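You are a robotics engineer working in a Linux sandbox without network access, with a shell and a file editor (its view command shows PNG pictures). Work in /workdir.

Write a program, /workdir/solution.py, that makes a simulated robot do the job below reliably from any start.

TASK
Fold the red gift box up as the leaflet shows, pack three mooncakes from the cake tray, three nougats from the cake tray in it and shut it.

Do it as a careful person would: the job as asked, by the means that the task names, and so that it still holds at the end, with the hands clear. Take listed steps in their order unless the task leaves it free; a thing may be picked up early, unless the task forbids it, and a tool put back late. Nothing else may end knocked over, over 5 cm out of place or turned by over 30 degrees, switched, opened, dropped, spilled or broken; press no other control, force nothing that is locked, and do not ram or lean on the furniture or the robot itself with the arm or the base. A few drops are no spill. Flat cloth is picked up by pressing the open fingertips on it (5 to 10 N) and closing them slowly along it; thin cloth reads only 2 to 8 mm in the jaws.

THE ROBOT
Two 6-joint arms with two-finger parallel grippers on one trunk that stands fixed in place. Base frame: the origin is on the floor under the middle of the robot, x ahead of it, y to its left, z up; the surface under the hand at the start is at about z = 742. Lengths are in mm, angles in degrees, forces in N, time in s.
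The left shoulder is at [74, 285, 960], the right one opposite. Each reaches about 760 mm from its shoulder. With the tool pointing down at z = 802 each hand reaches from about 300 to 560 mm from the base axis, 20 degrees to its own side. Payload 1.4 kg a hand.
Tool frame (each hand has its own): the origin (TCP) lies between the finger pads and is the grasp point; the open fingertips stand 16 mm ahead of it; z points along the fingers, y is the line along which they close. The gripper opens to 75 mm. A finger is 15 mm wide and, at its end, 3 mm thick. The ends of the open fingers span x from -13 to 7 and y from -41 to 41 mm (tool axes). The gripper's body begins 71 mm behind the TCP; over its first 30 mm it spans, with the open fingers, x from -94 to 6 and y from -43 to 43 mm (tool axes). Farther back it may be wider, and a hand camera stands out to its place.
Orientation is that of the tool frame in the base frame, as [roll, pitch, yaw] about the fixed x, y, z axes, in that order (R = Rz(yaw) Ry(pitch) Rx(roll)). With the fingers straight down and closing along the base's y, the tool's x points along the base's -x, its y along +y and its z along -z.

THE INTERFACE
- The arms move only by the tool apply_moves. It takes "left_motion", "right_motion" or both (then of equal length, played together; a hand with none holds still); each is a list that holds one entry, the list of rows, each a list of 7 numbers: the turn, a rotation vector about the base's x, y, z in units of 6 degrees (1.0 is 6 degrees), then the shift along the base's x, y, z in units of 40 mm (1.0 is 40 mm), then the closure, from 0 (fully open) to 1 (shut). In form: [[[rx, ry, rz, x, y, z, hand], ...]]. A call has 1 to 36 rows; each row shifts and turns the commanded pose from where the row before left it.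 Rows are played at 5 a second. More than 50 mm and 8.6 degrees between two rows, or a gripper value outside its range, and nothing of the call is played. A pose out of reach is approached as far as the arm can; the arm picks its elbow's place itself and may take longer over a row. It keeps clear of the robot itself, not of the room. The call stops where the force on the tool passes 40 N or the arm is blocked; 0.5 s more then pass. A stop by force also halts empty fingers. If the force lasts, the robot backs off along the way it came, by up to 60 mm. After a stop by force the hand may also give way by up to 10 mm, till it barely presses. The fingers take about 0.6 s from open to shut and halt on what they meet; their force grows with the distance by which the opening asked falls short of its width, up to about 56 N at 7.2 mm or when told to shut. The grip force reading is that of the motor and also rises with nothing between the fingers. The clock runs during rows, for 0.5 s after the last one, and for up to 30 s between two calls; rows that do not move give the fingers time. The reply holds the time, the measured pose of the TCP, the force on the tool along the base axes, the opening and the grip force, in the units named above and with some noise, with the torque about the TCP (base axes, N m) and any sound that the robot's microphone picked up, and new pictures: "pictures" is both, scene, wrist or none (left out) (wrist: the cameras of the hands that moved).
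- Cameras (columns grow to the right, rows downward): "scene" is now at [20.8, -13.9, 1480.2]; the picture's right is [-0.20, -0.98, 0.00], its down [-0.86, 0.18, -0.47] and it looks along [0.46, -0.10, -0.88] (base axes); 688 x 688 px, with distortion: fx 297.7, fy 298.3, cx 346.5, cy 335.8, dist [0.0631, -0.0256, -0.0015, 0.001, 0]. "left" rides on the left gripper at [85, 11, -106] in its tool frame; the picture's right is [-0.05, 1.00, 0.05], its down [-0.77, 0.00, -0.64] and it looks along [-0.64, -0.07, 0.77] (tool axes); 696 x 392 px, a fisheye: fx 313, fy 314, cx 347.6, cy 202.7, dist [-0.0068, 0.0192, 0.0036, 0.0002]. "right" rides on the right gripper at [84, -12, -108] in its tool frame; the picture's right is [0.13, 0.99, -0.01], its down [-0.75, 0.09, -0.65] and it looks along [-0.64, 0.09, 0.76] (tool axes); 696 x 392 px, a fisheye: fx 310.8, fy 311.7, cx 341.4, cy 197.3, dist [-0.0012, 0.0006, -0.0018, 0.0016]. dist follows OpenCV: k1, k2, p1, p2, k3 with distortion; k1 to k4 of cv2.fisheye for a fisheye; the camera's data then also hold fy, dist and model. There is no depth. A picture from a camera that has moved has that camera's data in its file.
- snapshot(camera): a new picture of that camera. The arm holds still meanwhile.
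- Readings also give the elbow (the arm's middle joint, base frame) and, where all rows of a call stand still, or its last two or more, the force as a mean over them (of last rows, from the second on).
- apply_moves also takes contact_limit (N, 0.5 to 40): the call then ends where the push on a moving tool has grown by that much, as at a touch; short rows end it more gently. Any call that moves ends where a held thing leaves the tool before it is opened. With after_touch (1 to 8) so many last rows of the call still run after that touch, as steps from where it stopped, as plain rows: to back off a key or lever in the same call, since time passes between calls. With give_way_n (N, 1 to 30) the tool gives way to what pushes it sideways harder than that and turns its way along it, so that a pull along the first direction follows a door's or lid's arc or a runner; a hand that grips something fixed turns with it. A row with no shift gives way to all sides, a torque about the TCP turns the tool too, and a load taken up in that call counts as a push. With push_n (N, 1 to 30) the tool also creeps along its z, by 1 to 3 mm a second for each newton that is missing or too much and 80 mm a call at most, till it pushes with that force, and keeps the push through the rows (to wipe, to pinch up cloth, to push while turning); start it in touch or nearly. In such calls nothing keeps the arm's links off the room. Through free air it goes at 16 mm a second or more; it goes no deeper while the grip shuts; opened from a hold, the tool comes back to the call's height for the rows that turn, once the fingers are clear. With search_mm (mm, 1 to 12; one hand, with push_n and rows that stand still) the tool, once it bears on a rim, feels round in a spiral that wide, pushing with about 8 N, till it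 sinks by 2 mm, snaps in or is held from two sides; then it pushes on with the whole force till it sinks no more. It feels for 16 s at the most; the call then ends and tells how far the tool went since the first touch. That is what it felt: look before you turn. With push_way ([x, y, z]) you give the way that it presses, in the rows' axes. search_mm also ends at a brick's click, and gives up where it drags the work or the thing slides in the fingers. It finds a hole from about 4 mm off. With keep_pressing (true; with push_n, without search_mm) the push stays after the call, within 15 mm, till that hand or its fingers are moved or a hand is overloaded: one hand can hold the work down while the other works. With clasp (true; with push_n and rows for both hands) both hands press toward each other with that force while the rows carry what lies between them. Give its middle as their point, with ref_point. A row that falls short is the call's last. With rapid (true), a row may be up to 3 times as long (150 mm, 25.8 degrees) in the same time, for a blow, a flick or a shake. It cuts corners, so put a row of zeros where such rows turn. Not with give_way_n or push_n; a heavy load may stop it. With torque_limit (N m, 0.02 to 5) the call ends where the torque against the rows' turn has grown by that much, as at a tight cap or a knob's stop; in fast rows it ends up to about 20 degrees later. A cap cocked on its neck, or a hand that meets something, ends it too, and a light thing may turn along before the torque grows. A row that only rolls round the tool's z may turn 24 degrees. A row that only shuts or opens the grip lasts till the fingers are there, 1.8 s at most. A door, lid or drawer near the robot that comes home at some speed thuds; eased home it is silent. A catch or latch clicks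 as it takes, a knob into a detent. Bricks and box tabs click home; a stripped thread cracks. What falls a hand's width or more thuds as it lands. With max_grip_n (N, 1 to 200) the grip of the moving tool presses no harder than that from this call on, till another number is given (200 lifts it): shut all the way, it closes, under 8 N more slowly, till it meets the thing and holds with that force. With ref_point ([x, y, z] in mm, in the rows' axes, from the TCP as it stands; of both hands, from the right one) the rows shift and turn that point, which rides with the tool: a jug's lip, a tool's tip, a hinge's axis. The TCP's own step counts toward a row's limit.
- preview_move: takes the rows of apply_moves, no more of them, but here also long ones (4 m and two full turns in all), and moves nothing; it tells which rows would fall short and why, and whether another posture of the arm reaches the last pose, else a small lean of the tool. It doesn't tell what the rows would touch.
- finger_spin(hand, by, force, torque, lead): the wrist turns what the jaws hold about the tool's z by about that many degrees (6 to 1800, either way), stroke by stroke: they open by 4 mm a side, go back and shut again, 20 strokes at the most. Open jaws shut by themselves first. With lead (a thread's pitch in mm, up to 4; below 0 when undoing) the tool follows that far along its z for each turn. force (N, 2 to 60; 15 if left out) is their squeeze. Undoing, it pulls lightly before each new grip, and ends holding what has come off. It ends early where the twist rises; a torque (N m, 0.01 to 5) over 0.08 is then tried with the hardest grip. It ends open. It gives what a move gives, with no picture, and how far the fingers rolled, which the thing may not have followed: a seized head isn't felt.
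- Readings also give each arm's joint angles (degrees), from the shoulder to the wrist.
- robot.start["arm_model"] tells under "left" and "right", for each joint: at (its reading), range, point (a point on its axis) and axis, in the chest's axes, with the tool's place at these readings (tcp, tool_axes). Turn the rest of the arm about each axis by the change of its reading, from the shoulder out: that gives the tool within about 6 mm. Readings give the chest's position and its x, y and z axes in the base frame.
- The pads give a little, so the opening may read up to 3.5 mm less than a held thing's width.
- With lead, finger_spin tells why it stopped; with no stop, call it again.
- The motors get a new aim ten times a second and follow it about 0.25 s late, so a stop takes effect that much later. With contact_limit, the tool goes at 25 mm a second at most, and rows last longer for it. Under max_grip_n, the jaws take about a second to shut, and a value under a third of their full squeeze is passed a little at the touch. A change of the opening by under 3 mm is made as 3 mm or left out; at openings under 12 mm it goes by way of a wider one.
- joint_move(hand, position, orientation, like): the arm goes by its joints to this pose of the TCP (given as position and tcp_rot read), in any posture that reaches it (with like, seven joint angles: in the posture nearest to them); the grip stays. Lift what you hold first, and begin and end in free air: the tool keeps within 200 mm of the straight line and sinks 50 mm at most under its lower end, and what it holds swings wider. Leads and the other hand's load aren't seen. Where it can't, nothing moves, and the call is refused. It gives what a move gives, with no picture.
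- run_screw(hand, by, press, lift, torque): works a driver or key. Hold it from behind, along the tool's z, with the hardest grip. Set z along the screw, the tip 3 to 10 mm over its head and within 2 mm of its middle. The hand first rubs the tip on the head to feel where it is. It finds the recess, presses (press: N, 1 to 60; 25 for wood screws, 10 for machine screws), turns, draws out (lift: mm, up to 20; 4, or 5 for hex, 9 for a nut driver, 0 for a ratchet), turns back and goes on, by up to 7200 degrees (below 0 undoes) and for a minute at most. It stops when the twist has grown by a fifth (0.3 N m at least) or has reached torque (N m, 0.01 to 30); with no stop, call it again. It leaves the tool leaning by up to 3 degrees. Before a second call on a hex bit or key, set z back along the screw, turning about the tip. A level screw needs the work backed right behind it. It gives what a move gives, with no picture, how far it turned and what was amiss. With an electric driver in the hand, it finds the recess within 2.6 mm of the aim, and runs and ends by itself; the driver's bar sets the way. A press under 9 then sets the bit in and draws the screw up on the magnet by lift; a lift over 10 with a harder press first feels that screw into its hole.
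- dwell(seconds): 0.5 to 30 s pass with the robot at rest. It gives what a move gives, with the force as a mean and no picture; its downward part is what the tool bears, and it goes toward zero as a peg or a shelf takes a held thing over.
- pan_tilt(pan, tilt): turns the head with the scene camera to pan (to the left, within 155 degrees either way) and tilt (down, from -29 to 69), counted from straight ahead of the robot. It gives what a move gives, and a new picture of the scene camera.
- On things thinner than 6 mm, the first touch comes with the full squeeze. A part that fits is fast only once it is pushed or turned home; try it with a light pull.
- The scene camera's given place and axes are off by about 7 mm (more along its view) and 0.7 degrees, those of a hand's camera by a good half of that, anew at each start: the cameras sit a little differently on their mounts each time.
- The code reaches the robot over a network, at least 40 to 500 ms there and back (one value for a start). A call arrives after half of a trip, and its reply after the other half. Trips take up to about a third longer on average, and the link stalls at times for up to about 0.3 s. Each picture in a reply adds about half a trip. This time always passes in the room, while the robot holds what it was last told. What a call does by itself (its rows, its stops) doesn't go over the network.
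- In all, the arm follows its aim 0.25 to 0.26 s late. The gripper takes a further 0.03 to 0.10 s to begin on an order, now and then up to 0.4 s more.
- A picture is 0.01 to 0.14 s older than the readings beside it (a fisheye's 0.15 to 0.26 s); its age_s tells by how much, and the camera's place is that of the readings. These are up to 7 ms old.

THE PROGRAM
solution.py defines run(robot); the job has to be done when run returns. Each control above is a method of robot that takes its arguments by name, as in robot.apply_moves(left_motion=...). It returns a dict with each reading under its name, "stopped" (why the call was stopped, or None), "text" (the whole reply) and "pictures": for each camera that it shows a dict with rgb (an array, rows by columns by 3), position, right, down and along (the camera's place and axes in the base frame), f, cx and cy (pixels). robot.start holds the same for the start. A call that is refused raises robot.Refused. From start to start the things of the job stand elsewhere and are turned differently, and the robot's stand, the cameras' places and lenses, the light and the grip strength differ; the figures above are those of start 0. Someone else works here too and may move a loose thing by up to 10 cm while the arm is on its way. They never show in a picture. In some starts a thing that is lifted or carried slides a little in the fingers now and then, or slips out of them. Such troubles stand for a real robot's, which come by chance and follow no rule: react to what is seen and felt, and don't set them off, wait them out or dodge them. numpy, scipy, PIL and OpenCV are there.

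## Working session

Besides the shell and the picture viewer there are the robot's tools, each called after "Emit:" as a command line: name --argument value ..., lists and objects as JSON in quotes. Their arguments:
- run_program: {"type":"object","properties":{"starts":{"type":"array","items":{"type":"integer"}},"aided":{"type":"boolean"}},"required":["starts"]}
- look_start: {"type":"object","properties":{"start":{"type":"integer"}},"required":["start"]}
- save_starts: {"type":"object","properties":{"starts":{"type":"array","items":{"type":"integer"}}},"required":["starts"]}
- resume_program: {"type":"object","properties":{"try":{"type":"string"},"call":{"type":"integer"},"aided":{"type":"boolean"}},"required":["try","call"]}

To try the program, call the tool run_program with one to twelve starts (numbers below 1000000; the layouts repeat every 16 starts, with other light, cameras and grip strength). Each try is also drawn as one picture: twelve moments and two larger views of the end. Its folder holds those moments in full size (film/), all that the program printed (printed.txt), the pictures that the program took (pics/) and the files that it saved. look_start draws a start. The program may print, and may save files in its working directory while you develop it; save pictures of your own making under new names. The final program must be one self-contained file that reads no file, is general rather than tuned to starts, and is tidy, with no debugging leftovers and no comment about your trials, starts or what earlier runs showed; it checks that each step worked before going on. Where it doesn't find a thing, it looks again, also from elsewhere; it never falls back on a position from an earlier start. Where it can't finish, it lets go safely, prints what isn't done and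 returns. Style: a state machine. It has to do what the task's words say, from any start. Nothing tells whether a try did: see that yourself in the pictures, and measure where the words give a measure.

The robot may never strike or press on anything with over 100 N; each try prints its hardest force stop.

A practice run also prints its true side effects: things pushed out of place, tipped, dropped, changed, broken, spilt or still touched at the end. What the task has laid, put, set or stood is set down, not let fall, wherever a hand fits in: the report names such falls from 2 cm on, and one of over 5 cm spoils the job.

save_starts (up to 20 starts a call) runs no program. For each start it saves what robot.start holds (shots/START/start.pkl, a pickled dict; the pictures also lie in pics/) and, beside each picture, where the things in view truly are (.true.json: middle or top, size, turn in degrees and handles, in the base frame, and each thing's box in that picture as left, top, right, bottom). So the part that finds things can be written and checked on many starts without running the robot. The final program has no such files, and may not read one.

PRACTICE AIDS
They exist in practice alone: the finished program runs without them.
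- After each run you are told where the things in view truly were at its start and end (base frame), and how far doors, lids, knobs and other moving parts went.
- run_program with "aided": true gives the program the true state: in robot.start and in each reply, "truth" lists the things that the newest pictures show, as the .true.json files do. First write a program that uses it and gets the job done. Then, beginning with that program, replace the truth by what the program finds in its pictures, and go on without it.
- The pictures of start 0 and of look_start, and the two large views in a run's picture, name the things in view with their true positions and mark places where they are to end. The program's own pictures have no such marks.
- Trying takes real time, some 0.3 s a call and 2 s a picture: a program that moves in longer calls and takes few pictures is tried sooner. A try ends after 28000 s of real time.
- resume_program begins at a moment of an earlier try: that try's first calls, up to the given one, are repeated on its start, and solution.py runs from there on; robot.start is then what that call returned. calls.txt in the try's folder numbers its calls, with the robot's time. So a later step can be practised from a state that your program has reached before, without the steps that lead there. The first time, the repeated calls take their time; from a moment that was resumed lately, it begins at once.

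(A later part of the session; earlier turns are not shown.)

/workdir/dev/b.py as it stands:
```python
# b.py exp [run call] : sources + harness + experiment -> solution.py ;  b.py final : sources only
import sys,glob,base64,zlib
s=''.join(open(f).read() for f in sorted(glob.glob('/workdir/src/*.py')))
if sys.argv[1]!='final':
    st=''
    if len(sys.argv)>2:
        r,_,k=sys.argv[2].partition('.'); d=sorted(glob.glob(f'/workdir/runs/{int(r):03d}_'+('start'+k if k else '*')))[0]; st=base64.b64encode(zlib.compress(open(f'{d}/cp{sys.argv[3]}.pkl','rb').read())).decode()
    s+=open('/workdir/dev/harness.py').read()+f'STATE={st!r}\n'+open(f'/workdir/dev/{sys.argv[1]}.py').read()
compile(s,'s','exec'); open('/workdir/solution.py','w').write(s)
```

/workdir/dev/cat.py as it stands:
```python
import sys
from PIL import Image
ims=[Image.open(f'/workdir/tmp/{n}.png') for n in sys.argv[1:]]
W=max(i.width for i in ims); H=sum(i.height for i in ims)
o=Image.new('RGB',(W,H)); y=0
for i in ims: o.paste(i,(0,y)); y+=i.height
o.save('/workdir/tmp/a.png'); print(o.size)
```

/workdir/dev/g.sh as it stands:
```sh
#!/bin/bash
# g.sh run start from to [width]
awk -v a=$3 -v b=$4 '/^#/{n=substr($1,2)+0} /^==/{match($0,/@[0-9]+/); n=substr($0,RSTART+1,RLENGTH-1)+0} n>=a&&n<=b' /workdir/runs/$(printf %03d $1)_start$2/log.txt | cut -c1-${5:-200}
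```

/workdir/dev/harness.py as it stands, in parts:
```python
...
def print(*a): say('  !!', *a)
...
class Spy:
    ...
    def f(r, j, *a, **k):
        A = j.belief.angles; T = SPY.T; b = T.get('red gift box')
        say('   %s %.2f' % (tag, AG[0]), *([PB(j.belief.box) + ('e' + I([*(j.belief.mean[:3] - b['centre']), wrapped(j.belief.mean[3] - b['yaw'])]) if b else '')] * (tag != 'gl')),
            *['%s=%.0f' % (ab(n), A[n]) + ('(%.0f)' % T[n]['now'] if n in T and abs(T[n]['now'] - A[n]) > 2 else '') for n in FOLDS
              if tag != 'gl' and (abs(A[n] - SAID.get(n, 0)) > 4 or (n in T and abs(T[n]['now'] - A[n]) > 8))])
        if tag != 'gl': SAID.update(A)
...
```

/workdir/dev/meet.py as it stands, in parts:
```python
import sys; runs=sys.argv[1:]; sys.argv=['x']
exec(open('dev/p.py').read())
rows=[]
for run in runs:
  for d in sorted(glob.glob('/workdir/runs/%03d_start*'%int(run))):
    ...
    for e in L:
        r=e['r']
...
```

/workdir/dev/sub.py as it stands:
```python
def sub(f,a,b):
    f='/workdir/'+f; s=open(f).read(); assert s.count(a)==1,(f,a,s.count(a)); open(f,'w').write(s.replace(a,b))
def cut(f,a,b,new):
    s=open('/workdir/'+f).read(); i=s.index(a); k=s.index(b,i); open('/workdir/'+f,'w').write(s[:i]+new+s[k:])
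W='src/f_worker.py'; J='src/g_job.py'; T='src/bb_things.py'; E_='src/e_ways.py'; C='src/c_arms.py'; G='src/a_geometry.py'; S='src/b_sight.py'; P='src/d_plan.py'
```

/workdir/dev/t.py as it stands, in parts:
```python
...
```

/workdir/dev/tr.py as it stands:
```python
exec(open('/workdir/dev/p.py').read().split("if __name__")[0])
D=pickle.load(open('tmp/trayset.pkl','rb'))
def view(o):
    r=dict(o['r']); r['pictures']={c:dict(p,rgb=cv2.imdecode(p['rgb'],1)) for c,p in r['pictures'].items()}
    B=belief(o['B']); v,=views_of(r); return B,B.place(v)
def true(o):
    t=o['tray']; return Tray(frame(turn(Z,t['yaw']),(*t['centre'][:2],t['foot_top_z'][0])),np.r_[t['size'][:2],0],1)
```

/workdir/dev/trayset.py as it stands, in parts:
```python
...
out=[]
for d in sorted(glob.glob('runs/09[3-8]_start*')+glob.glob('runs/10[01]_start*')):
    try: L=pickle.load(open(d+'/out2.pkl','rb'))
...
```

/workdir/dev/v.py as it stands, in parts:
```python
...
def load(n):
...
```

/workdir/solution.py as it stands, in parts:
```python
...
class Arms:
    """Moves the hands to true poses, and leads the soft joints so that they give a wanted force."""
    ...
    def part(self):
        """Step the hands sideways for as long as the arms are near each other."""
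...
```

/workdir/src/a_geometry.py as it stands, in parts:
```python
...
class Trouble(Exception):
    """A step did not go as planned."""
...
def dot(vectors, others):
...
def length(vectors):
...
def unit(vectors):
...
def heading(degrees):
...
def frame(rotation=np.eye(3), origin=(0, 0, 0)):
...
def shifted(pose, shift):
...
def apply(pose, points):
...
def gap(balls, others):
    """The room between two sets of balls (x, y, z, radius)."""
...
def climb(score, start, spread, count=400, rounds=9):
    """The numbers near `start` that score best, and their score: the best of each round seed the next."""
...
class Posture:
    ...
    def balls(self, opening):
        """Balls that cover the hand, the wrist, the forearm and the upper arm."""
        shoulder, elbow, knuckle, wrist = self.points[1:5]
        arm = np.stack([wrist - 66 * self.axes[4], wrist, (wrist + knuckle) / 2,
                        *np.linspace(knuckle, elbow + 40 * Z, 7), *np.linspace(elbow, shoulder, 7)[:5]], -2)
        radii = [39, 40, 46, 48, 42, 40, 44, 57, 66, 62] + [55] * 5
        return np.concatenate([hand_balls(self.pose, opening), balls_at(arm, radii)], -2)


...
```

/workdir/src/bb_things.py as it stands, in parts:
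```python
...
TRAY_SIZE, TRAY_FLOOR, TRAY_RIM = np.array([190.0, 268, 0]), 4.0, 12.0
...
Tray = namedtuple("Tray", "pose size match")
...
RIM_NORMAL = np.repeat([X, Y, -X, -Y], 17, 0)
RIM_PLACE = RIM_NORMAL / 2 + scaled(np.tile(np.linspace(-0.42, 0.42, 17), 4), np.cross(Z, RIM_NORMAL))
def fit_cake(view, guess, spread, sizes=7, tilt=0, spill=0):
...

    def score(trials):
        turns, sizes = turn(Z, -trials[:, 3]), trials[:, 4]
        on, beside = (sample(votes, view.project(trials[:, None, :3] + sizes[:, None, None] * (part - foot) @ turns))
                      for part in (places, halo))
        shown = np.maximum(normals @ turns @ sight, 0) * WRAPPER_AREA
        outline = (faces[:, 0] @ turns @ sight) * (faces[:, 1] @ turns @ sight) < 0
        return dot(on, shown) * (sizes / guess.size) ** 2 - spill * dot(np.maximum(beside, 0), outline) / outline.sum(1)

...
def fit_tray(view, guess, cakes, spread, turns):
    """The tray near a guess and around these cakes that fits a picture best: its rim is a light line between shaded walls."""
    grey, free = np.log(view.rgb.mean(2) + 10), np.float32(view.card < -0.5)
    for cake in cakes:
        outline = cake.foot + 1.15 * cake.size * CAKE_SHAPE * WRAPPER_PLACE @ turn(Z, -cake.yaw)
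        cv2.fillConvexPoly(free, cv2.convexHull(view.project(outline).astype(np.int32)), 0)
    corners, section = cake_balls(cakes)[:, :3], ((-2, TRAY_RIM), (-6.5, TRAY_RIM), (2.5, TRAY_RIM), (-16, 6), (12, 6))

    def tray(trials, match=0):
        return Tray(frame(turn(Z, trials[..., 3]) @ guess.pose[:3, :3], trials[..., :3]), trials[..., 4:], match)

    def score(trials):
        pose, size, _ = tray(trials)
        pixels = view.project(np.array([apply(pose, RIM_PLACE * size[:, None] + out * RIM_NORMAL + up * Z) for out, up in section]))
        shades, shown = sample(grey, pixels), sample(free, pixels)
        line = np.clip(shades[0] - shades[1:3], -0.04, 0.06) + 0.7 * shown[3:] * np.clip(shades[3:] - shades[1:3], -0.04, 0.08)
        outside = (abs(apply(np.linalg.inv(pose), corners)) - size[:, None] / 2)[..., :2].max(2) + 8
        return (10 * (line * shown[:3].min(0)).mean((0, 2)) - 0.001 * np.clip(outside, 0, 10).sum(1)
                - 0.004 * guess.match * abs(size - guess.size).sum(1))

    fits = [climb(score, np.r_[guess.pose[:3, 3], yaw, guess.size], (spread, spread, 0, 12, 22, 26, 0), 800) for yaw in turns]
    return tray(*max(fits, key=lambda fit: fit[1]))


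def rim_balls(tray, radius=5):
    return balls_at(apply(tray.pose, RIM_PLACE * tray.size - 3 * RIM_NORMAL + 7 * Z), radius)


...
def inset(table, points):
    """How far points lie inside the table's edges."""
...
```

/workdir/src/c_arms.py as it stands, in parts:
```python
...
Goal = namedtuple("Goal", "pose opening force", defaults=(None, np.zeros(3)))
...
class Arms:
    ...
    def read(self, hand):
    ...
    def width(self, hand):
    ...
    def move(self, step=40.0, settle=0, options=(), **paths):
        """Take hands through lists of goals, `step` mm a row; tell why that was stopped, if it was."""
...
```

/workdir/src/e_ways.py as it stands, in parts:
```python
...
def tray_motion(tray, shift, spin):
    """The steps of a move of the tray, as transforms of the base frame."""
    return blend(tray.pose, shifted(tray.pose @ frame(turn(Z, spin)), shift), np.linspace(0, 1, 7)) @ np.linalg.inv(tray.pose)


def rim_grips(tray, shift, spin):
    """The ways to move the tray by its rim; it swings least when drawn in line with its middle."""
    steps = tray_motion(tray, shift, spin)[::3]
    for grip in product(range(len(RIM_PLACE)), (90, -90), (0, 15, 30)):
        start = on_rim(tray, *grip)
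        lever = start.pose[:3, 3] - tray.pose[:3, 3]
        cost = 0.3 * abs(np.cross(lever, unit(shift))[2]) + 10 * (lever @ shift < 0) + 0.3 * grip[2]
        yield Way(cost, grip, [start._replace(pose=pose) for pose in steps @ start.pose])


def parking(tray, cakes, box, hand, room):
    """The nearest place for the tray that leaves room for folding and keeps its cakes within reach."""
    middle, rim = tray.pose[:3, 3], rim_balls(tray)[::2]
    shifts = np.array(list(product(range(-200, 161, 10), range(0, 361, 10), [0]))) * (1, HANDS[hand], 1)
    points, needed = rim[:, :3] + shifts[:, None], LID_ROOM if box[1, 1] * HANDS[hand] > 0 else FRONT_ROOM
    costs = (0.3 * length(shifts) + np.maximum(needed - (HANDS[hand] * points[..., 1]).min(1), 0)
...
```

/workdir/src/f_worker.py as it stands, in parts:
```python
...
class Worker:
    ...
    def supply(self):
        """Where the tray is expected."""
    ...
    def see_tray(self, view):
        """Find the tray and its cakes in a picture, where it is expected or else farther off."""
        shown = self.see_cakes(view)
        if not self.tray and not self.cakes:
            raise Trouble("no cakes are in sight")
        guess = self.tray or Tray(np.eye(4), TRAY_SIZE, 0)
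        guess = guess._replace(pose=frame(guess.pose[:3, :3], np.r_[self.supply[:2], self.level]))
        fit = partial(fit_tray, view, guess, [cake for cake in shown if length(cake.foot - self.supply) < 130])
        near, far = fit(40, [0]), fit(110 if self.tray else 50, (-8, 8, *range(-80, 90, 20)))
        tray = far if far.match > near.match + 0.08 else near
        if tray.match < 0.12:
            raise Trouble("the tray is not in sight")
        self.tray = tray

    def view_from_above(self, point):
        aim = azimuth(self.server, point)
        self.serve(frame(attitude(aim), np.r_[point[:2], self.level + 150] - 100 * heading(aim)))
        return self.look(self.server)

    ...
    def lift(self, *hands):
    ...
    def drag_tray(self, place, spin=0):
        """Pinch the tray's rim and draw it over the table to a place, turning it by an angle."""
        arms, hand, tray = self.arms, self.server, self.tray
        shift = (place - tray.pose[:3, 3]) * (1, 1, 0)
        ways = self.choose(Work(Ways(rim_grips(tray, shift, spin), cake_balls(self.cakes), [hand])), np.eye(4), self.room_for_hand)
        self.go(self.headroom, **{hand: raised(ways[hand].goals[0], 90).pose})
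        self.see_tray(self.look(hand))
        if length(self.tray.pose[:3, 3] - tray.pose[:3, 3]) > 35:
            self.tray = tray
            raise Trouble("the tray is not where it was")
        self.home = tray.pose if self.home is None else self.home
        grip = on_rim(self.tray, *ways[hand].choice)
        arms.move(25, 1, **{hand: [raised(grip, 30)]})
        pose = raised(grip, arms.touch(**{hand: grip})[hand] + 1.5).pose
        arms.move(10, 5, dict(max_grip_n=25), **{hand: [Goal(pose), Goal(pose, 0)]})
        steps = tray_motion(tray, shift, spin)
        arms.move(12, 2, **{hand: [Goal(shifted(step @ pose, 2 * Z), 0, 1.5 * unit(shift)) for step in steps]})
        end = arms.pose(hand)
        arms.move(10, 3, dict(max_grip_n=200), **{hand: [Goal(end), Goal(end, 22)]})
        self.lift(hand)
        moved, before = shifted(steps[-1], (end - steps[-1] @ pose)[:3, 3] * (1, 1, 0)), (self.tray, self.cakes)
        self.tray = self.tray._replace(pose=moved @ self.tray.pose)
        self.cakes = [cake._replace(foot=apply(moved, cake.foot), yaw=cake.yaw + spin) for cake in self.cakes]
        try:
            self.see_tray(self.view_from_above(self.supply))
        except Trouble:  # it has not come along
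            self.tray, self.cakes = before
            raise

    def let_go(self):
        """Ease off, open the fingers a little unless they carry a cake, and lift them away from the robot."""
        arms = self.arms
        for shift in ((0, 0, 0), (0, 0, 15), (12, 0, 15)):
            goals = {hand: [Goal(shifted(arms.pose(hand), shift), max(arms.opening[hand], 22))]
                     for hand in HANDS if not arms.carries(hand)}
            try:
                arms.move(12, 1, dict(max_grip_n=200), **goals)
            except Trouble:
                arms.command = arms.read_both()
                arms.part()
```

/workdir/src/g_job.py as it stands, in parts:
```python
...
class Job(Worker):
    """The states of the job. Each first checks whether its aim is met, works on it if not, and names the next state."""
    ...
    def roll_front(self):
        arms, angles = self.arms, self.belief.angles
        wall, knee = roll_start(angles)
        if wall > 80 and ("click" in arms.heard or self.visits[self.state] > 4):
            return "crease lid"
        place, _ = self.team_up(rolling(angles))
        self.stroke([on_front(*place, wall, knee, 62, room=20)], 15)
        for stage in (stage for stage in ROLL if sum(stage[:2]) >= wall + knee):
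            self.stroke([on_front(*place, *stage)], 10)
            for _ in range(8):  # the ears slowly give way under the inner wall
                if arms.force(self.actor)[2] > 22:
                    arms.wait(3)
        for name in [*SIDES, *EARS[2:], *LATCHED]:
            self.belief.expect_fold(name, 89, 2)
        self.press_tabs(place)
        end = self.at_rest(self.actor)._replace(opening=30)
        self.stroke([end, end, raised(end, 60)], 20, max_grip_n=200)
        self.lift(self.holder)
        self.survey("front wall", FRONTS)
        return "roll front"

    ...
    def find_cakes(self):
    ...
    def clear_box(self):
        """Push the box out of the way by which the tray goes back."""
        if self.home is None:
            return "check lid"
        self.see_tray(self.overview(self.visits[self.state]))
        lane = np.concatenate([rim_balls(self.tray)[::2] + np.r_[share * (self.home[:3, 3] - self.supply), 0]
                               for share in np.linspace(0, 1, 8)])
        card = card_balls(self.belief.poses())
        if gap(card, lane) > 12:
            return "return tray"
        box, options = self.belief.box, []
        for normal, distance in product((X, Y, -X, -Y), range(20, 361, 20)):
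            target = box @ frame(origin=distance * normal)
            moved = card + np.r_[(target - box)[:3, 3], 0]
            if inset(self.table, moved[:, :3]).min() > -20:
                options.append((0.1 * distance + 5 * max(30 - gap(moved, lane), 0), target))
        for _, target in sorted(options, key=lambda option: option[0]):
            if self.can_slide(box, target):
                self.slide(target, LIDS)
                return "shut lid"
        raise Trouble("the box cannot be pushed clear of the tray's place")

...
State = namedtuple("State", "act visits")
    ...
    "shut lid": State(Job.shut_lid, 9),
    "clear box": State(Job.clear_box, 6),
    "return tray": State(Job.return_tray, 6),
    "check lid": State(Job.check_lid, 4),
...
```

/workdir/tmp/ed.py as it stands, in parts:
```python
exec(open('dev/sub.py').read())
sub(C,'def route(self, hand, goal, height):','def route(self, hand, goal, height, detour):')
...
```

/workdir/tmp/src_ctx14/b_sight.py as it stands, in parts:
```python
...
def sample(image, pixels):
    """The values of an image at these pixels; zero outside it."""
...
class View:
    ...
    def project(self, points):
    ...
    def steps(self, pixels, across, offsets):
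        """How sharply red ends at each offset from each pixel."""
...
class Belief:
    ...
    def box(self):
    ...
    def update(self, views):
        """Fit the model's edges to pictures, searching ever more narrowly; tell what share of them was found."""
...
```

View /workdir/tmp/a.png

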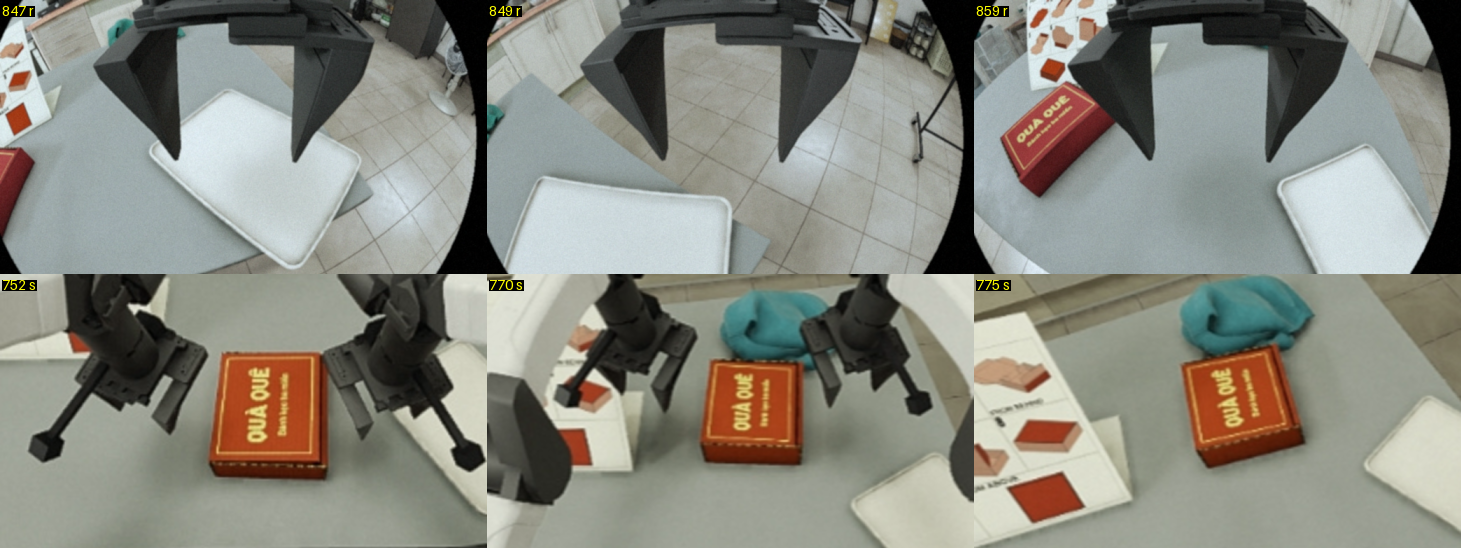

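```bash
cd /workdir && cat > dev/why.py <<'E'
import pickle,glob,sys,re
for d in sorted(glob.glob('runs/%03d_start*'%int(sys.argv[1]))):
    last=-9
    for e in pickle.load(open(d+'/out2.pkl','rb')):
        t=[l for l in e['r'].get('text','').split('\n') if ('stopped' in l or 'reach' in l) and 'held thing' not in l]
        if t:
            if e['n']>last+4: print(d.split('start')[1],e['n'],re.sub(r'\(the readings.*|; the commanded.*|, approached as far as the arm can','',t[0])[:170])
            last=e['n']
E
python dev/why.py 102; python dev/meet.py 102 | grep MEET | cut -c1-120 | awk '!s[$2]++'; bash dev/g.sh 102 86 503 525 130; grep -B3 "stopped in row 11" runs/102_start83/log.txt | cut -c1-130 | head -4
```

```text
81 412 stopped in row 1 (right hand): the force on the tool passed its limit at 45 N 
81 507 right hand out of reach: row 9 (row 9: the arm would meet the other arm; short by 9.0 mm and 0.0 degrees)
83 266 stopped in row 11 (left hand): the force on the tool passed its limit at 40 N 
83 717 right hand out of reach: row 25 (row 25: the arm would meet the robot's body; short by 4.0 mm and 3.0 degrees)
86 507 stopped in row 6 (left hand): the arm was blocked (arm near the other arm)
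87 319 stopped (right hand): the force on the tool passed its limit at 48 N 
88 101 right hand out of reach: row 10 (row 10: the arm would meet the other arm; short by 8.0 mm and 0.0 degrees)
MEET 02_start81 507 9 23 19 [10, 54, 0, 79, 50, 78, 77] [59, 69, 0, 34, 74, 86, -47]
MEET 02_start86 507 21 15 16 [10, 41, 0, 85, 62, 80, 62] [60, 55, 0, 59, 65, 89, -40]
MEET 02_start88 101 18 24 19 [22, 61, 0, 71, 52, 67, 74] [58, 45, 0, 81, 58, 94, -40]
#503 l[35.1 208.9 0.5] F(1 -1 18) w0 r[-50.5 217.0 17.4] F(-2 -5 1) w25
#505 l[35.8 209.3 0.4] F(2 0 19) w0 r[-84.4 213.7 57.3] F(-1 -1 -2) w39
#506 l[34.2 209.2 20.8] F(4 -1 -1) w0
#507 l[30.8 271.5 87.8] F(-4 0 -0) w19 r[-85.0 208.5 74.7] F(-3 -5 0) w42 !stopped in row 6 (left hand): the arm was blocked (arm 
   sv 1.00 (429,-93,12)e(6,6,1,4) wt=90(80) iw=90(99) llw=93(0)
  !! crease lid: stopped in row 6 (left hand): the arm was blocked (arm near the other arm); the commanded pose is now the measure
== crease lid @507 t=1226 cpu=183
#508 l[31.0 271.3 87.6] F(0 -0 0) w75 r[-84.7 208.3 74.2] F(0 -1 0) w75
#509 l[30.4 271.5 101.4] F(0 -1 -2) w75 r[-86.2 207.8 86.1] F(0 0 -2) w75
#510 l[41.0 268.5 116.2] F(-3 -0 1) w75 r[-76.2 206.1 100.3] F(-4 -4 -1) w75
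#511 l[40.0 272.8 116.3] F(4 -0 -1) w75 r[-82.8 177.8 101.9] F(4 7 0) w75 !left hand out of reach, approached as far as the arm ca
   sv 1.00 (429,-93,12)e(6,6,1,4) wt=90(80) iw=90(99) llw=93(0)
  !! recover: a hand fell short of its goal
== recover @511 t=1232 cpu=183
#512 l[40.2 273.6 117.7] F(-4 0 -1) w75 r[-83.8 178.6 101.5] F(-1 -2 -1) w75 !left hand out of reach, approached as far as the arm
#513 l[50.3 266.6 119.6] F(-3 2 0) w75
#514 r[-93.1 186.0 102.9] F(2 3 0) w75
#515 l[58.5 259.1 123.0] F(-4 1 -1) w75
#516 l[57.4 259.2 137.2] F(2 -1 -2) w75 r[-93.7 186.0 115.9] F(-0 -1 -0) w75
#517 l[67.5 256.0 152.5] F(6 -1 1) w75 r[-83.1 183.2 130.3] F(2 2 1) w75
#518 l[67.2 256.1 152.1] F(2 0 1) w75
#520 r[-83.0 183.7 131.5] F(-2 -2 -0) w75
#522 l[-55.0 172.7 157.7] F(-2 2 1) w75 r[-122.1 -136.8 158.6] F(4 -0 1) w75
   sv 0.99 (423,-86,11)e(-0,13,1,3) wt=90(80) iw=90(99) llw=-3(0)
== recover @525 t=1252 cpu=184
#263 r[-1.1 -56.9 0.1] F(4 3 4) w0
#264 r[-1.1 -57.0 0.0] F(5 2 5) w0
#265 r[-1.3 -56.7 -0.3] F(-4 -4 7) w0
#266 l[16.6 215.7 1.6] F(-0 1 5) w0 r[-9.2 -92.3 0.3] F(-3 -2 2) w0 !stopped in row 11 (left hand): the force on the tool passed i
```

```bash
cd /workdir && for a in "81 402 412" "87 311 319"; do bash dev/g.sh 102 $a 150 | sed -E 's/l\[[^]]*\] F\(([^)]*)\) w0/L(\1)/' | cut -c1-105 | grep -v "^==\|!!"; echo; done; grep -n "def astride" -B1 -A6 src/e_ways.py; grep -n "def rolling" -A14 src/e_ways.py
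```

```text
#402 lfe=132
#403 L(2 -1 18) r[-60.3 -67.8 41.5] F(4 -1 37) w36 wt=65 iw=32
#404 lfe=131 wt=62 iw=36
#405 wt=60 iw=39
#406 lfe=130 wt=58 iw=42
#407 lfe=129 wt=56 iw=44
#408 lfe=128 wt=54 iw=47
#409 lfe=127 wt=53 iw=49
#410 lfe=126 wt=51 iw=51
#411 lfe=124 wt=50 iw=54 fw=91
#412 L(-0 1 2) r[-59.1 -68.0 49.3] F(1 -1 20) w39 !stopped in row 1 (right hand): the force on the tool p

#316 rgb=(398,42,735,4,0)
#319 !stopped (right hand): the force on the tool passed its limit at 48 N (the readings are from after t

149-
150:def astride(crease, along, side, pitch):
151-    """The goal of fingers that pinch the rolled front; as they pitch back, the hand itself comes down on the ridge."""
152-    point = crease.middle + along * crease.axis + np.interp(pitch, (-40, -24), (-7, 25)) * Z - 3.4 * crease.flat
153-    return Goal(frame(attitude(bearing(side * crease.axis), pitch), point), 0)
154-
155-
156-def roll_start(angles):
161:def rolling(angles):
162-    """Rolling the inner wall over the ears and pressing its tabs home."""
163-    crease, ways = Front(angles), []
164-    start = *roll_start(angles), 62
165-    for offset, side in product((55, 75), (1, -1)):
166-        place = crease, -offset * side, side
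167-        goals = [on_front(*place, *start, room=20), *(on_front(*place, *stage) for stage in ROLL[1::4]), astride(*place, -27)]
168-        ways.append(Way(0.2 * offset, place, goals))
169-    return Work(Ways(ways), holds(FLOOR_SPOTS, angles, {"front wall": 90, "wall top": 20, "inner wall": 70}))
170-
171-
172-def on_wing(sign, roll, angle, opening, effort=0):
173-    """The goal of fingers that pinch a wing of the lid to bend the back wall up; they lean it inward, which keeps its crease."""
174-    wall = about(PANELS["back wall"].hinge, X, angle)
175-    rotation = turn(X, angle / 6) @ attitude(-90, 0, sign * roll)
```

```bash
cd /workdir && bash dev/g.sh 102 87 288 318 150 | sed -E 's/l\[[^]]*\] F\(([^)]*)\) w0/L(\1)/' | cut -c1-105 | grep -v "^==\|!!"; python - <<'E'
import pickle
print([(e['n'],[round(x) for x in e['r']['right_contact_force']]) for e in pickle.load(open('/workdir/runs/102_start87/out2.pkl','rb')) if 309<e['n']<320])
E
bash dev/g.sh 102 87 350 362 150 | sed -E 's/l\[[^]]*\] F\(([^)]*)\) w0/L(\1)/' | cut -c1-105 | grep -v "^==\|!!"; bash dev/g.sh 102 87 271 340 | grep ways
```

```text
#288 L(0 2 20) r[-71.7 -73.4 53.3] F(4 -4 24) w56 iw=45 ls=83
#289 wt=50 iw=46 fw=92 ls=85
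#290 L(-1 3 21) r[-72.1 -70.7 48.8] F(3 -4 25) w48 wt=49 iw=49
#291 lfe=108 iw=55 fw=91 ls=87
#292 L(-1 2 21) r[-72.6 -68.3 44.0] F(2 -3 24) w40 iw=59 ls=88
#293 lfe=91 wt=61 iw=64 fw=90
#294 L(-1 2 20) r[-71.7 -68.8 30.5] F(1 1 4) w35 iw=67 wt=68 fw=89 ls=87
#295 L(-0 2 20) r[-72.0 -71.3 25.5] F(0 -1 5) w28 lfe=92 iw=76 wt=71 fw=90 ls=88
#296 L(-2 4 20) r[-73.0 -74.8 22.0] F(-3 -3 5) w22 lfe=90 iw=85 fw=89 wt=75
#297 L(1 0 3) r[-73.0 -76.8 22.9] F(-3 -4 2) w14 !stopped in row 1 (right hand): the held thing left the 
#298 L(-4 2 23) r[-74.0 -80.5 23.9] F(3 2 1) w11 iw=107 wt=70
#299 L(-2 2 23) r[-74.7 -81.2 24.7] F(-4 -3 1) w11 iw=108
#300 L(-3 1 23) r[-74.7 -81.2 24.9] F(-5 -3 2) w10
#301 L(-3 2 23) r[-74.7 -81.3 25.0] F(-4 -2 1) w10
#302 L(-3 2 23) r[-74.6 -81.3 25.0] F(-5 -2 1) w10
#303 L(-4 2 23) r[-74.8 -81.5 24.8] F(-4 -2 2) w10
#304 L(-3 2 22) r[-75.0 -81.3 24.9] F(-8 -4 8) w10
#305 L(-4 2 22) r[-75.8 -81.6 26.1] F(-5 -2 13) w10 wt=69
#306 L(-3 1 24) r[-75.8 -81.9 27.3] F(-5 -1 14) w10
#307 L(-2 2 22) r[-76.4 -81.8 29.7] F(1 2 19) w10 wt=70
#308 L(-2 2 24) r[-77.4 -82.6 31.3] F(-4 -0 25) w10
#309 L(-3 1 24) r[-78.5 -82.8 32.8] F(-3 0 27) w10
#310 L(-3 2 23) r[-78.6 -82.4 30.6] F(-20 -12 31) w10 lfe=91 wt=69 iw=109
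#316 rgb=(398,42,735,4,0)
[(310, [-20, -12, 31]), (311, [-18, -11, 32]), (312, [-19, -11, 31]), (313, [-18, -10, 32]), (314, [-17, -10, 31]), (315, [-16, -10, 31]), (316, [-16, -9, 30]), (317, [-15, -10, 30]), (318, [-15, -10, 31]), (319, [-6, -5, 13])]
#350 L(-2 2 24) r[-75.5 -77.1 23.5] F(2 -0 16) w17 iw=115 wt=48 fw=90 ls=87
#351 L(-2 2 23) r[-75.4 -81.8 21.5] F(0 2 -0) w12 iw=120 wt=54 ls=88
#352 L(-2 1 22) r[-75.5 -82.2 21.9] F(-4 -2 1) w10 wt=56
#353 L(-1 1 21) r[-75.5 -82.1 22.1] F(-5 -2 0) w10
#354 L(-1 1 22) r[-75.4 -82.5 22.2] F(-2 0 0) w10 wt=58
#355 L(-1 3 23) r[-75.6 -83.0 23.4] F(-7 -2 1) w10 wt=59
#356 L(-2 2 22) r[-76.7 -83.5 25.1] F(-8 -3 8) w9 rgb=(401,36,735,5,0) iw=119 wt=60
#357 L(-1 2 22) r[-77.3 -83.7 26.6] F(-8 -2 14) w9 wt=61
#358 L(-2 2 24) r[-77.7 -83.3 27.5] F(-6 -1 15) w9 wt=64 iw=116
#359 L(-2 2 24) r[-78.3 -83.9 29.3] F(-5 -0 20) w10 wt=70 iw=110
#360 L(-2 1 23) r[-78.6 -83.8 30.3] F(-4 0 23) w10 !heard: click, click wt=80 iw=100 ls=89
#361 L(-2 2 23) r[-79.6 -85.7 85.3] F(8 5 -2) w29 iw=99
#362 L(0 -0 -2)
   ways r(75,-1)0 l(-38,62)14
   ways r(75,-1)0 l(-38,62)14
```

```bash
cd /workdir && cat > tmp/e.py <<'E'
exec(open('dev/sub.py').read())
cut(T,'''    def score(trials):
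        pose, size, _ = tray(trials)''','def rim_balls','''    def rim(pose, size):
        """How much each point looks like the rim, and whether it can be seen."""
        pixels = view.project(np.array([apply(pose, RIM_PLACE * size + out * RIM_NORMAL + up * Z) for out, up in section]))
        shades, shown = sample(grey, pixels), sample(free, pixels)
        line = np.clip(shades[0] - shades[1:3], -0.04, 0.06) + 0.7 * shown[3:] * np.clip(shades[3:] - shades[1:3], -0.04, 0.08)
        return 10 * line.mean(0), shown[:3].min(0)

    def score(trials):
        pose, size, _ = tray(trials)
        outside = (abs(apply(np.linalg.inv(pose), corners)) - size[:, None] / 2)[..., :2].max(2) + 8
        return (dot(*rim(pose, size[:, None])) / len(RIM_PLACE) - 0.001 * np.clip(outside, 0, 10).sum(1)
                - 0.0035 * guess.match * abs(size - guess.size).sum(1))

    fits = [climb(score, np.r_[guess.pose[:3, 3], yaw, guess.size], (spread, spread, 0, 12, 22, 26, 0), 800) for yaw in turns]
    best, merit = max(fits, key=lambda fit: fit[1])
    line, shown = rim(*tray(best)[:2])
    return tray(best, dot(line, shown) / max(shown.sum(), 20)), merit


''')
sub(T,'''"""The tray near a guess and around these cakes that fits a picture best: its rim is a light line between shaded walls."""''','''"""The best fit of the tray near a guess and around these cakes, and its score: the rim is a light line between shaded walls."""''')
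E
python tmp/e.py; sed -i "s/glob.glob('runs\/10\[01\]_start\*')/glob.glob('runs\/1*_start*')/" dev/trayset.py; python dev/trayset.py | head -1
cat > tmp/z.py <<'E'
exec(open('/workdir/dev/tr.py').read())
rng=np.random.default_rng(0); R={}
for o in [o for o in D if o['tag']>'100'][int(sys.argv[1])::2]:
    if o['tag'].startswith(('101.59#7','102.81#8','102.81#9')): continue
    B,v=view(o); T=true(o); lev=B.box[2,3]; T=T._replace(pose=frame(T.pose[:3,:3],np.r_[T.pose[:2,3],lev]),match=.5)
    cakes=[c for c in find_cakes(v,lev+TRAY_FLOOR) if length(c.foot-T.pose[:3,3])<130]
    t,m=fit_tray(v,T,cakes,40,[0]); f,fm=fit_tray(v,T._replace(pose=shifted(T.pose,180*heading(rng.uniform(30,150)))),[],100,[40,90])
    R.setdefault(o['cam'],[]).append((t.match,m,f.match,fm))
for c,a in R.items():
    a=100*np.array(a); print(c,len(a),'true',np.percentile(a[:,0],[0,2,10,50]),np.percentile(a[:,1],[0,2,10,50]),'false',np.percentile(a[:,2],[50,90,98,100]),np.percentile(a[:,3],[50,90,98,100]))
E
(OMP_NUM_THREADS=1 python tmp/z.py 0 & OMP_NUM_THREADS=1 python tmp/z.py 1; wait)
```

```text
685 Counter({('clear tray', 'right'): 227, ('return tray', 'right'): 192, ('find cakes', 'scene'): 102, ('clear box', 'scene'): 83, ('find tray', 'scene'): 73, ('find cakes', 'right'): 5, ('clear box', 'right'): 3})
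scene 69 true [40.6 42.8 45.5 53.3] [34.9 36.8 37.9 46.9] false [25.7 34.6 42.1 57.8] [19.  26.4 30.3 31.5]
right 126 true [49.5 54.5 75.5 91.7] [14.3 22.1 29.1 54.7] false [36.9 61.1 68.4 95.8] [21.5 33.2 41.9 45.6]
right 125 true [58.6 63.  73.3 89.2] [16.6 23.1 32.6 52.5] false [36.3 56.5 68.  71.3] [20.8 30.8 39.5 43.3]
scene 68 true [36.8 38.3 44.2 53.4] [29.1 31.2 37.7 48.3] false [25.2 37.5 49.6 73.8] [19.4 24.9 28.6 31.6]
```

```bash
cd /workdir && grep -n "merit" src/*.py | head -3; cat > tmp/e.py <<'E'
exec(open('dev/sub.py').read())
cut(W,'''        guess = self.tray or Tray(np.eye(4), TRAY_SIZE, 0)''','    def view_from_above','''        known, distant = self.tray or Tray(np.eye(4), TRAY_SIZE, 0), view.camera == "scene"

        def search(spread, turns, offset=0):
            middle = np.r_[self.supply[:2], self.level] + offset
            tray, merit = fit_tray(view, known._replace(pose=frame(known.pose[:3, :3], middle)),
                                   [cake for cake in shown if length(cake.foot - middle) < 130], spread, turns)
            return {merit - 0.001 * spread: tray}

        fits = {**search(40, [0]), **search(110 if self.tray else 50, (-8, 8, *range(-80, 90, 20)))}
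        if distant and max(fits) < 0.28:
            for offset in 220 * heading(np.arange(0, 360, 45)):
                fits.update(search(110, (-8, 8), offset))
        tray = fits[max(fits)]
        if tray.match < (0.28 if distant else 0.42):
            raise Trouble("the tray is not in sight")
        self.tray = tray._replace(size=known.size) if distant and self.tray else tray

''')
sub(E_,'''    for grip in product(range(len(RIM_PLACE)), (90, -90), (0, 15, 30)):''','''    for grip in product(np.flatnonzero(length(RIM_PLACE) < 0.6), (90, -90), (0, 15, 30)):''')
sub(E_,'''by its rim; it swings least''','''by its rim, away from the corners; it swings least''')
sub(W,'''        steps = tray_motion(tray, shift, spin)
        arms.move(12, 2, **{hand: [Goal(shifted(step @ pose, 2 * Z), 0, 1.5 * unit(shift)) for step in steps]})
        end = arms.pose(hand)
        arms.move(10, 3, dict(max_grip_n=200), **{hand: [Goal(end), Goal(end, 22)]})
        self.lift(hand)
''','''        steps = tray_motion(tray, shift, spin)
        for last, step in zip(steps, steps[1:]):
            if not 1.5 < arms.width(hand) < 9:
                raise Trouble("the fingers do not hold the tray's rim")
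            arms.move(12, **{hand: [Goal(shifted(step @ pose, 2 * Z), 0, 1.5 * unit(shift))]})
            moved = step @ np.linalg.inv(last)
            self.tray = self.tray._replace(pose=moved @ self.tray.pose)
            self.cakes = [cake._replace(foot=apply(moved, cake.foot)) for cake in self.cakes]
        end = arms.pose(hand)
        arms.move(10, 3, dict(max_grip_n=200), **{hand: [Goal(end), Goal(end, 22)]})
        self.lift(hand)
        self.see_tray(self.view_from_above(self.supply))
''')
cut(W,'''        moved, before = shifted(steps[-1]''','''
    def let_go''','')
sub(E_,'np.linspace(0, 1, 7)) @ np.linalg.inv(tray.pose)','np.linspace(0, 1, 5)) @ np.linalg.inv(tray.pose)')
sub(E_,'tray_motion(tray, shift, spin)[::3]','tray_motion(tray, shift, spin)[::2]')
sub(J,'''        """Push the box out of the way by which the tray goes back."""''','''        """Push the box out of the way by which the tray goes back; where the hands cannot, the tray nudges it aside."""''')
sub(J,'''        if gap(card, lane) > 12:
''','''        if gap(card, lane) > 12 or self.visits[self.state] > 4:
''')
sub(J,'''            if inset(self.table, moved[:, :3]).min() > -20:
''','''            if inset(self.table, moved[:, :3]).min() > -20 and gap(moved, lane) > gap(card, lane):
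''')
sub(J,'''        raise Trouble("the box cannot be pushed clear of the tray's place")''','''        return "return tray"''')
sub(J,'"clear box": State(Job.clear_box, 6)','"clear box": State(Job.clear_box, 9)')
sub(J,'"return tray": State(Job.return_tray, 6)','"return tray": State(Job.return_tray, 9)')
sub(J,'for _ in range(8):  # the ears','for _ in range(20):  # the ears')
sub(G,'radii = [39, 40, 46, 48,','radii = [41, 40, 46, 52,')
E
python tmp/e.py; grep -n "def clear_box" -A26 src/g_job.py; grep -n "def shoving" -B1 -A22 src/e_ways.py;  grep -n "def sliding" -A22 src/e_ways.py
```

```text
src/bb_things.py:96:    best, merit = max(fits, key=lambda fit: fit[1])
src/bb_things.py:98:    return tray(best, dot(line, shown) / max(shown.sum(), 20)), merit
292:    def clear_box(self):
293-        """Push the box out of the way by which the tray goes back; where the hands cannot, the tray nudges it aside."""
294-        if self.home is None:
295-            return "check lid"
296-        self.see_tray(self.overview(self.visits[self.state]))
297-        lane = np.concatenate([rim_balls(self.tray)[::2] + np.r_[share * (self.home[:3, 3] - self.supply), 0]
298-                               for share in np.linspace(0, 1, 8)])
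299-        card = card_balls(self.belief.poses())
300-        if gap(card, lane) > 12 or self.visits[self.state] > 4:
301-            return "return tray"
302-        box, options = self.belief.box, []
303-        for normal, distance in product((X, Y, -X, -Y), range(20, 361, 20)):
304-            target = box @ frame(origin=distance * normal)
305-            moved = card + np.r_[(target - box)[:3, 3], 0]
306-            if inset(self.table, moved[:, :3]).min() > -20 and gap(moved, lane) > gap(card, lane):
307-                options.append((0.1 * distance + 5 * max(30 - gap(moved, lane), 0), target))
308-        for _, target in sorted(options, key=lambda option: option[0]):
309-            if self.can_slide(box, target):
310-                self.slide(target, LIDS)
311-                return "shut lid"
312-        return "return tray"
313-
314-    def return_tray(self):
315-        self.see_tray(self.view_from_above(self.supply))
316-        spin = wrapped(bearing(self.home[:, 0]) - bearing(self.tray.pose[:, 0]), 180)
317-        if length(self.home[:3, 3] - self.supply) < 25 and abs(spin) < 15:
318-            return "check lid"
42-
43:def shoving(shift):
44-    """Pushing the shut box along one of its axes with one fingertip, while the other one keeps the lid down."""
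45-    ahead, ways = unit(shift), []
46-    for (lean, opening), yaw, pitch in product(((26, 60), (40, 46)), (90, -90), (-20, 0, 20)):
47-        tilt = turn(np.cross(ahead, Z), lean)
48-        span = opening * tilt @ ahead
49-        start = frame(tilt @ attitude(bearing(ahead) + yaw, pitch), span / 2 - (abs(ahead) @ (96, 81, 0)) * ahead + (53 - span[2]) * Z)
50-        goals = [Goal(shifted(start, step), opening, -5 * Z) for step in (-20 * ahead, 0 * shift, shift / 2, shift)]
51-        ways.append(Way(0.2 * lean + 0.3 * abs(pitch), (lean, yaw, pitch), goals))
52-    return Work(Ways(ways))
53-
54-
55-def sliding(angles, motion, contents):
56-    """Dragging the card over the table: with one fingertip, or with two far apart to turn it."""
57-    def cost(spot):  # a fingertip that creeps into a crease runs along it
58-        ends = spot[1] + np.add.outer((0, 0.2 * motion[1, 3]), (-12, 12))
59-        return 0.3 * abs(motion[0, 3]) * any(ends.min() < PANELS[name].hinge[1] < ends.max() for name in ("back wall", "lid"))
60-
61-    if is_shut(angles):
62-        return shoving(motion[:3, 3])
63-    drags = partial(presses, obstacles=np.r_[standing(angles), contents], load=DRAG,
64-                    motions=blend(np.eye(4), motion, SLIP * np.array([0, 0, 0.33, 0.67, 1])))
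65-    if abs(bearing(motion[:, 0])) < 1:
55:def sliding(angles, motion, contents):
56-    """Dragging the card over the table: with one fingertip, or with two far apart to turn it."""
57-    def cost(spot):  # a fingertip that creeps into a crease runs along it
58-        ends = spot[1] + np.add.outer((0, 0.2 * motion[1, 3]), (-12, 12))
59-        return 0.3 * abs(motion[0, 3]) * any(ends.min() < PANELS[name].hinge[1] < ends.max() for name in ("back wall", "lid"))
60-
61-    if is_shut(angles):
62-        return shoving(motion[:3, 3])
63-    drags = partial(presses, obstacles=np.r_[standing(angles), contents], load=DRAG,
64-                    motions=blend(np.eye(4), motion, SLIP * np.array([0, 0, 0.33, 0.67, 1])))
65-    if abs(bearing(motion[:, 0])) < 1:
66-        return Work(drags([(0, 66), (0, 40)] + [(0, 113)] * int(angles["back wall"] < 10), cost=cost))
67-    return Work(drags(list(product((-60, 0, 60), (190, 250)))), drags(list(product((-50, 0, 50), (-55, 0)))))
68-
69-
70-def on_panel(crease, hook, angle, overlap=0.0, effort=1.0):
71-    """The goal of open fingers whose outer pad raises a panel by its cut edge, and then pushes it over."""
72-    lean = np.interp(angle, (40, 70, 90, 135), (hook.lean, 0, 0, 18))
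73-    opening = np.interp(angle, (45, 100), (hook.opening, 25))
74-    edge = crease.edge(angle) + hook.along * crease.axis - CARD / 2 * crease.onward(angle)
75-    point = edge - overlap * crease.radial(max(angle, 90 - lean)) + opening / 2 * crease.onward(90 - lean)
76-    force = crease.push(angle, crease.depth - 8) - np.interp(angle, (15, 35, 65), (6, 4, 0)) * crease.radial(angle)
77-    rotation = turn(crease.axis, -lean) @ attitude(bearing(crease.axis * hook.side), hook.pitch)
```

```bash
cd /workdir && sed -n 1,60p dev/fake.py | cut -c1-260
```

```text
# kinematic dry run of solution.py on stored overview pictures, assuming every step works: fake.py [starts]
import sys,os,pickle,time,glob; KS=sys.argv[1:] or ['17']; os.makedirs('/workdir/tmp/f'+KS[0],exist_ok=True); os.chdir('/workdir/tmp/f'+KS[0])
exec(compile(open('/workdir/solution.py').read(),'/workdir/solution.py','exec'))
class Fake:
    Refused=OSError
    def __init__(s,k):
        s.start=pickle.load(open('/workdir/shots/%d/start.pkl'%(int(k)%16),'rb')); s.r=dict(s.start,text=''); s.warned=set()
        L=pickle.load(open((glob.glob(f'/workdir/runs/077_start{k}')+glob.glob(f'/workdir/runs/09*_start{k}'))[0]+'/out2.pkl','rb'))
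        p=[e for e in L if 'scene' in e['r']['pictures']][0]['r']['pictures']['scene']; s.pic=dict(s.start['pictures'],scene=dict(p,rgb=cv2.imdecode(p['rgb'],1)))
        if STATE:
            st=pickle.loads(zlib.decompress(base64.b64decode(STATE)))
            for h in HANDS:
                T=st[2][h]@np.linalg.inv(TIP); s.r[h+'_position']=T[:3,3]; s.r[h+'_tcp_rot']=Rotation.from_matrix(T[:3,:3]).as_euler('xyz',degrees=True)
            s.start=dict(s.r)
    def warn(s,what,*a):
        if (SPY.n,what) not in s.warned: s.warned.add((SPY.n,what)); say('  ',what,[f.name for f in traceback.extract_stack() if f.name not in('g','call','move','apply_moves','warn')][-2:],*a)
    def apply_moves(s,**k):
        hs=[h for h in HANDS if h+'_motion' in k]; j=SPY.job; names=[f.name for f in traceback.extract_stack()]
        card=j.room_for_hand.obstacles if 'travel' in names else NOTHING
        for i in range(len(k[hs[0]+'_motion'][0])):
            B={}
            for h in HANDS:
                row=np.array(k[h+'_motion'][0][i]) if h in hs else np.r_[np.zeros(6),1-s.r[h+'_gripper_width']/75]; assert length(row[:3])*6<8.6 and length(row[3:6])*40<50
                s.r[h+'_position']=s.r[h+'_position']+row[3:6]*40; s.r[h+'_gripper_width']=max(75*(1-row[6]),47*(j.state in('take cake','place cake')))
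                R=Rotation.from_rotvec(row[:3]*6,degrees=True)*Rotation.from_euler('xyz',s.r[h+'_tcp_rot'],degrees=True); s.r[h+'_tcp_rot']=R.as_euler('xyz',degrees=True)
                P=Posture(h,frame(R.as_matrix(),s.r[h+'_position'])@TIP); B[h]=P.balls(s.r[h+'_gripper_width'])
                if P.margin<1: s.warn('UNREACH',h,I(P.pose[:3,3]),I(P.angles))
                if deck_gap(B[h])<3 and abs(P.pose[1,3])<450: s.warn('DECK',h,I(P.pose[:3,3]),I(deck_gap(B[h])))
                if gap(B[h],card)<-2 and i>2 and h in hs: s.warn('HIT',h,I(P.pose[:3,3]),I(gap(B[h],card)))
            if gap(*B.values())<8: s.warn('ARMS',I(gap(*B.values())))
        return dict(s.r,pictures=None,text='heard: click' if j.state=='roll front' and 'press_tabs' in names and j.arms.pose(j.actor)[2,2]>-.88 else '')
    def dwell(s,**k): return dict(s.r,pictures=None)
    pan_tilt=dwell
    def snapshot(s,camera): return dict(text='',pictures={camera:s.pic[camera]})
_u=Belief.update; Belief.update=lambda s,v:_u(s,v) if not s.mount else 1
Arms.force=lambda s,h:np.array([0,0,15.])
_aim=Arms.aim; Arms.aim=lambda s,h,g:_aim(s,h,g._replace(force=np.zeros(3)))
Belief.find_folds=lambda *a:0
Belief.find_mount=lambda s,v:s.mount.setdefault(v.camera,np.zeros(3)) is not None
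_f=View.find_card; View.find_card=lambda s,a,b,t:b if SPY.job.belief.mount else _f(s,a,b,t)
_t=Worker.see_tray; Worker.see_tray=lambda j,v:j.table or _t(j,v)
_c=Worker.see_cakes; Worker.see_cakes=lambda j,v:j.table or _c(j,v)
_k=fit_cake; fit_cake=lambda v,g,*a,**k:g._replace(match=1) if SPY.job.table else _k(v,g,*a,**k)
_i=instrument
def topview(j,name):
    im=np.full((900,1500,3),255,np.uint8); P=lambda p:(int(800-p[1]),int(900-p[0]))
    for B,c in ((j.clutter,(200,200,200)),(card_balls(j.belief.poses()),(0,0,255)),(rim_balls(j.tray),(0,0,0)),(cake_balls(j.cakes),(0,160,0))):
        for b in B: cv2.circle(im,P(b),int(b[3]),c,-1)
    for n,o in zip(*j.table): cv2.line(im,P(n*o+1500*np.cross(Z,n)),P(n*o-1500*np.cross(Z,n)),(255,0,0),2)
    for h in HANDS: cv2.circle(im,P(FOOT[h]),10,(0,0,0),-1); cv2.circle(im,P(FOOT[h]),490,(0,200,200),1)
    cv2.imwrite('/workdir/tmp/%s.png'%name,cv2.resize(im,None,fx=.5,fy=.5,interpolation=cv2.INTER_AREA))
if os.environ.get('TOP'):
    def main(j): until(j,os.environ['TOP']); topview(j,'top'+k)
for k in KS:
    LOG=open('log.txt','w'); t=time.time(); run(Fake(k)); instrument=lambda:0
    _print(k,'cpu %.0f'%(time.time()-t),' '.join(l.strip() if not l.startswith('==') else '|'+ab(l[3:l.index('@')]) for l in open('log.txt') if not l.startswith(('#','   cal','   sv','   gl','   cake','   ways','   tray'))).replace(' |','|').replace('|tc|pc','
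```

```bash
cd /workdir && sed -i "s/47\*(j.state in('take cake','place cake')))/47*(j.state in('take cake','place cake')),4*('drag_tray' in names))/" dev/fake.py; python dev/b.py full && (python dev/fake.py 17 & python dev/fake.py 24; wait) 2>&1 | cut -c1-260 | tail -6; sed -i "s/o\['tag'\]>'100'/o['tag']>'101.6'/" dev/trt.py
```

```text
17 cpu 80 |fb|ft|ct|rs slide (360,30,19)|rs slide (420,0,19)|te|te|te|te|rf slide (380,-60,19)|rf slide (380,-60,-15)|cl slide (420,60,15)|cl|cl slide (400,30,-15)|rb|fc......|sl|cb|cb|rt|rt|cl END done|e
24 cpu 118 |fb|ft|ct slide (380,60,5)|rs|rs|te|te|te|te|rf|rf slide (440,-30,15)|cl|cl|cl slide (380,30,0)|rb|fc......|sl|cb|cb|rt|rt|cl END done|e
```

```bash
cd /workdir && (OMP_NUM_THREADS=1 timeout 570 python dev/trt.py 0 & OMP_NUM_THREADS=1 timeout 570 python dev/trt.py 1; wait)
```

```text
102.83#746 591 scene clear box   [23. 14.  1.  0.  3.] 0.60
102.83#748 592 right clear box JUMP  [ 48.  11.   1. -14.  -0.] 0.75
102.84#34 600 right clear tray JUMP the tray is not in sight [ 84. -48.  -1.   0.  -0.] 0.84
```

```bash
cd /workdir && python dev/b.py full && tail -c 300 solution.py | head -3
```

```text
].items()})
    try: main(j)
    except Exception: say("EXC " + "".join(traceback.format_exc().splitlines(1)[-1:])[:300] + " ".join(f"{f.name}:{f.lineno}" for f in traceback.extract_tb(_sys.exc_info()[2])))
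```

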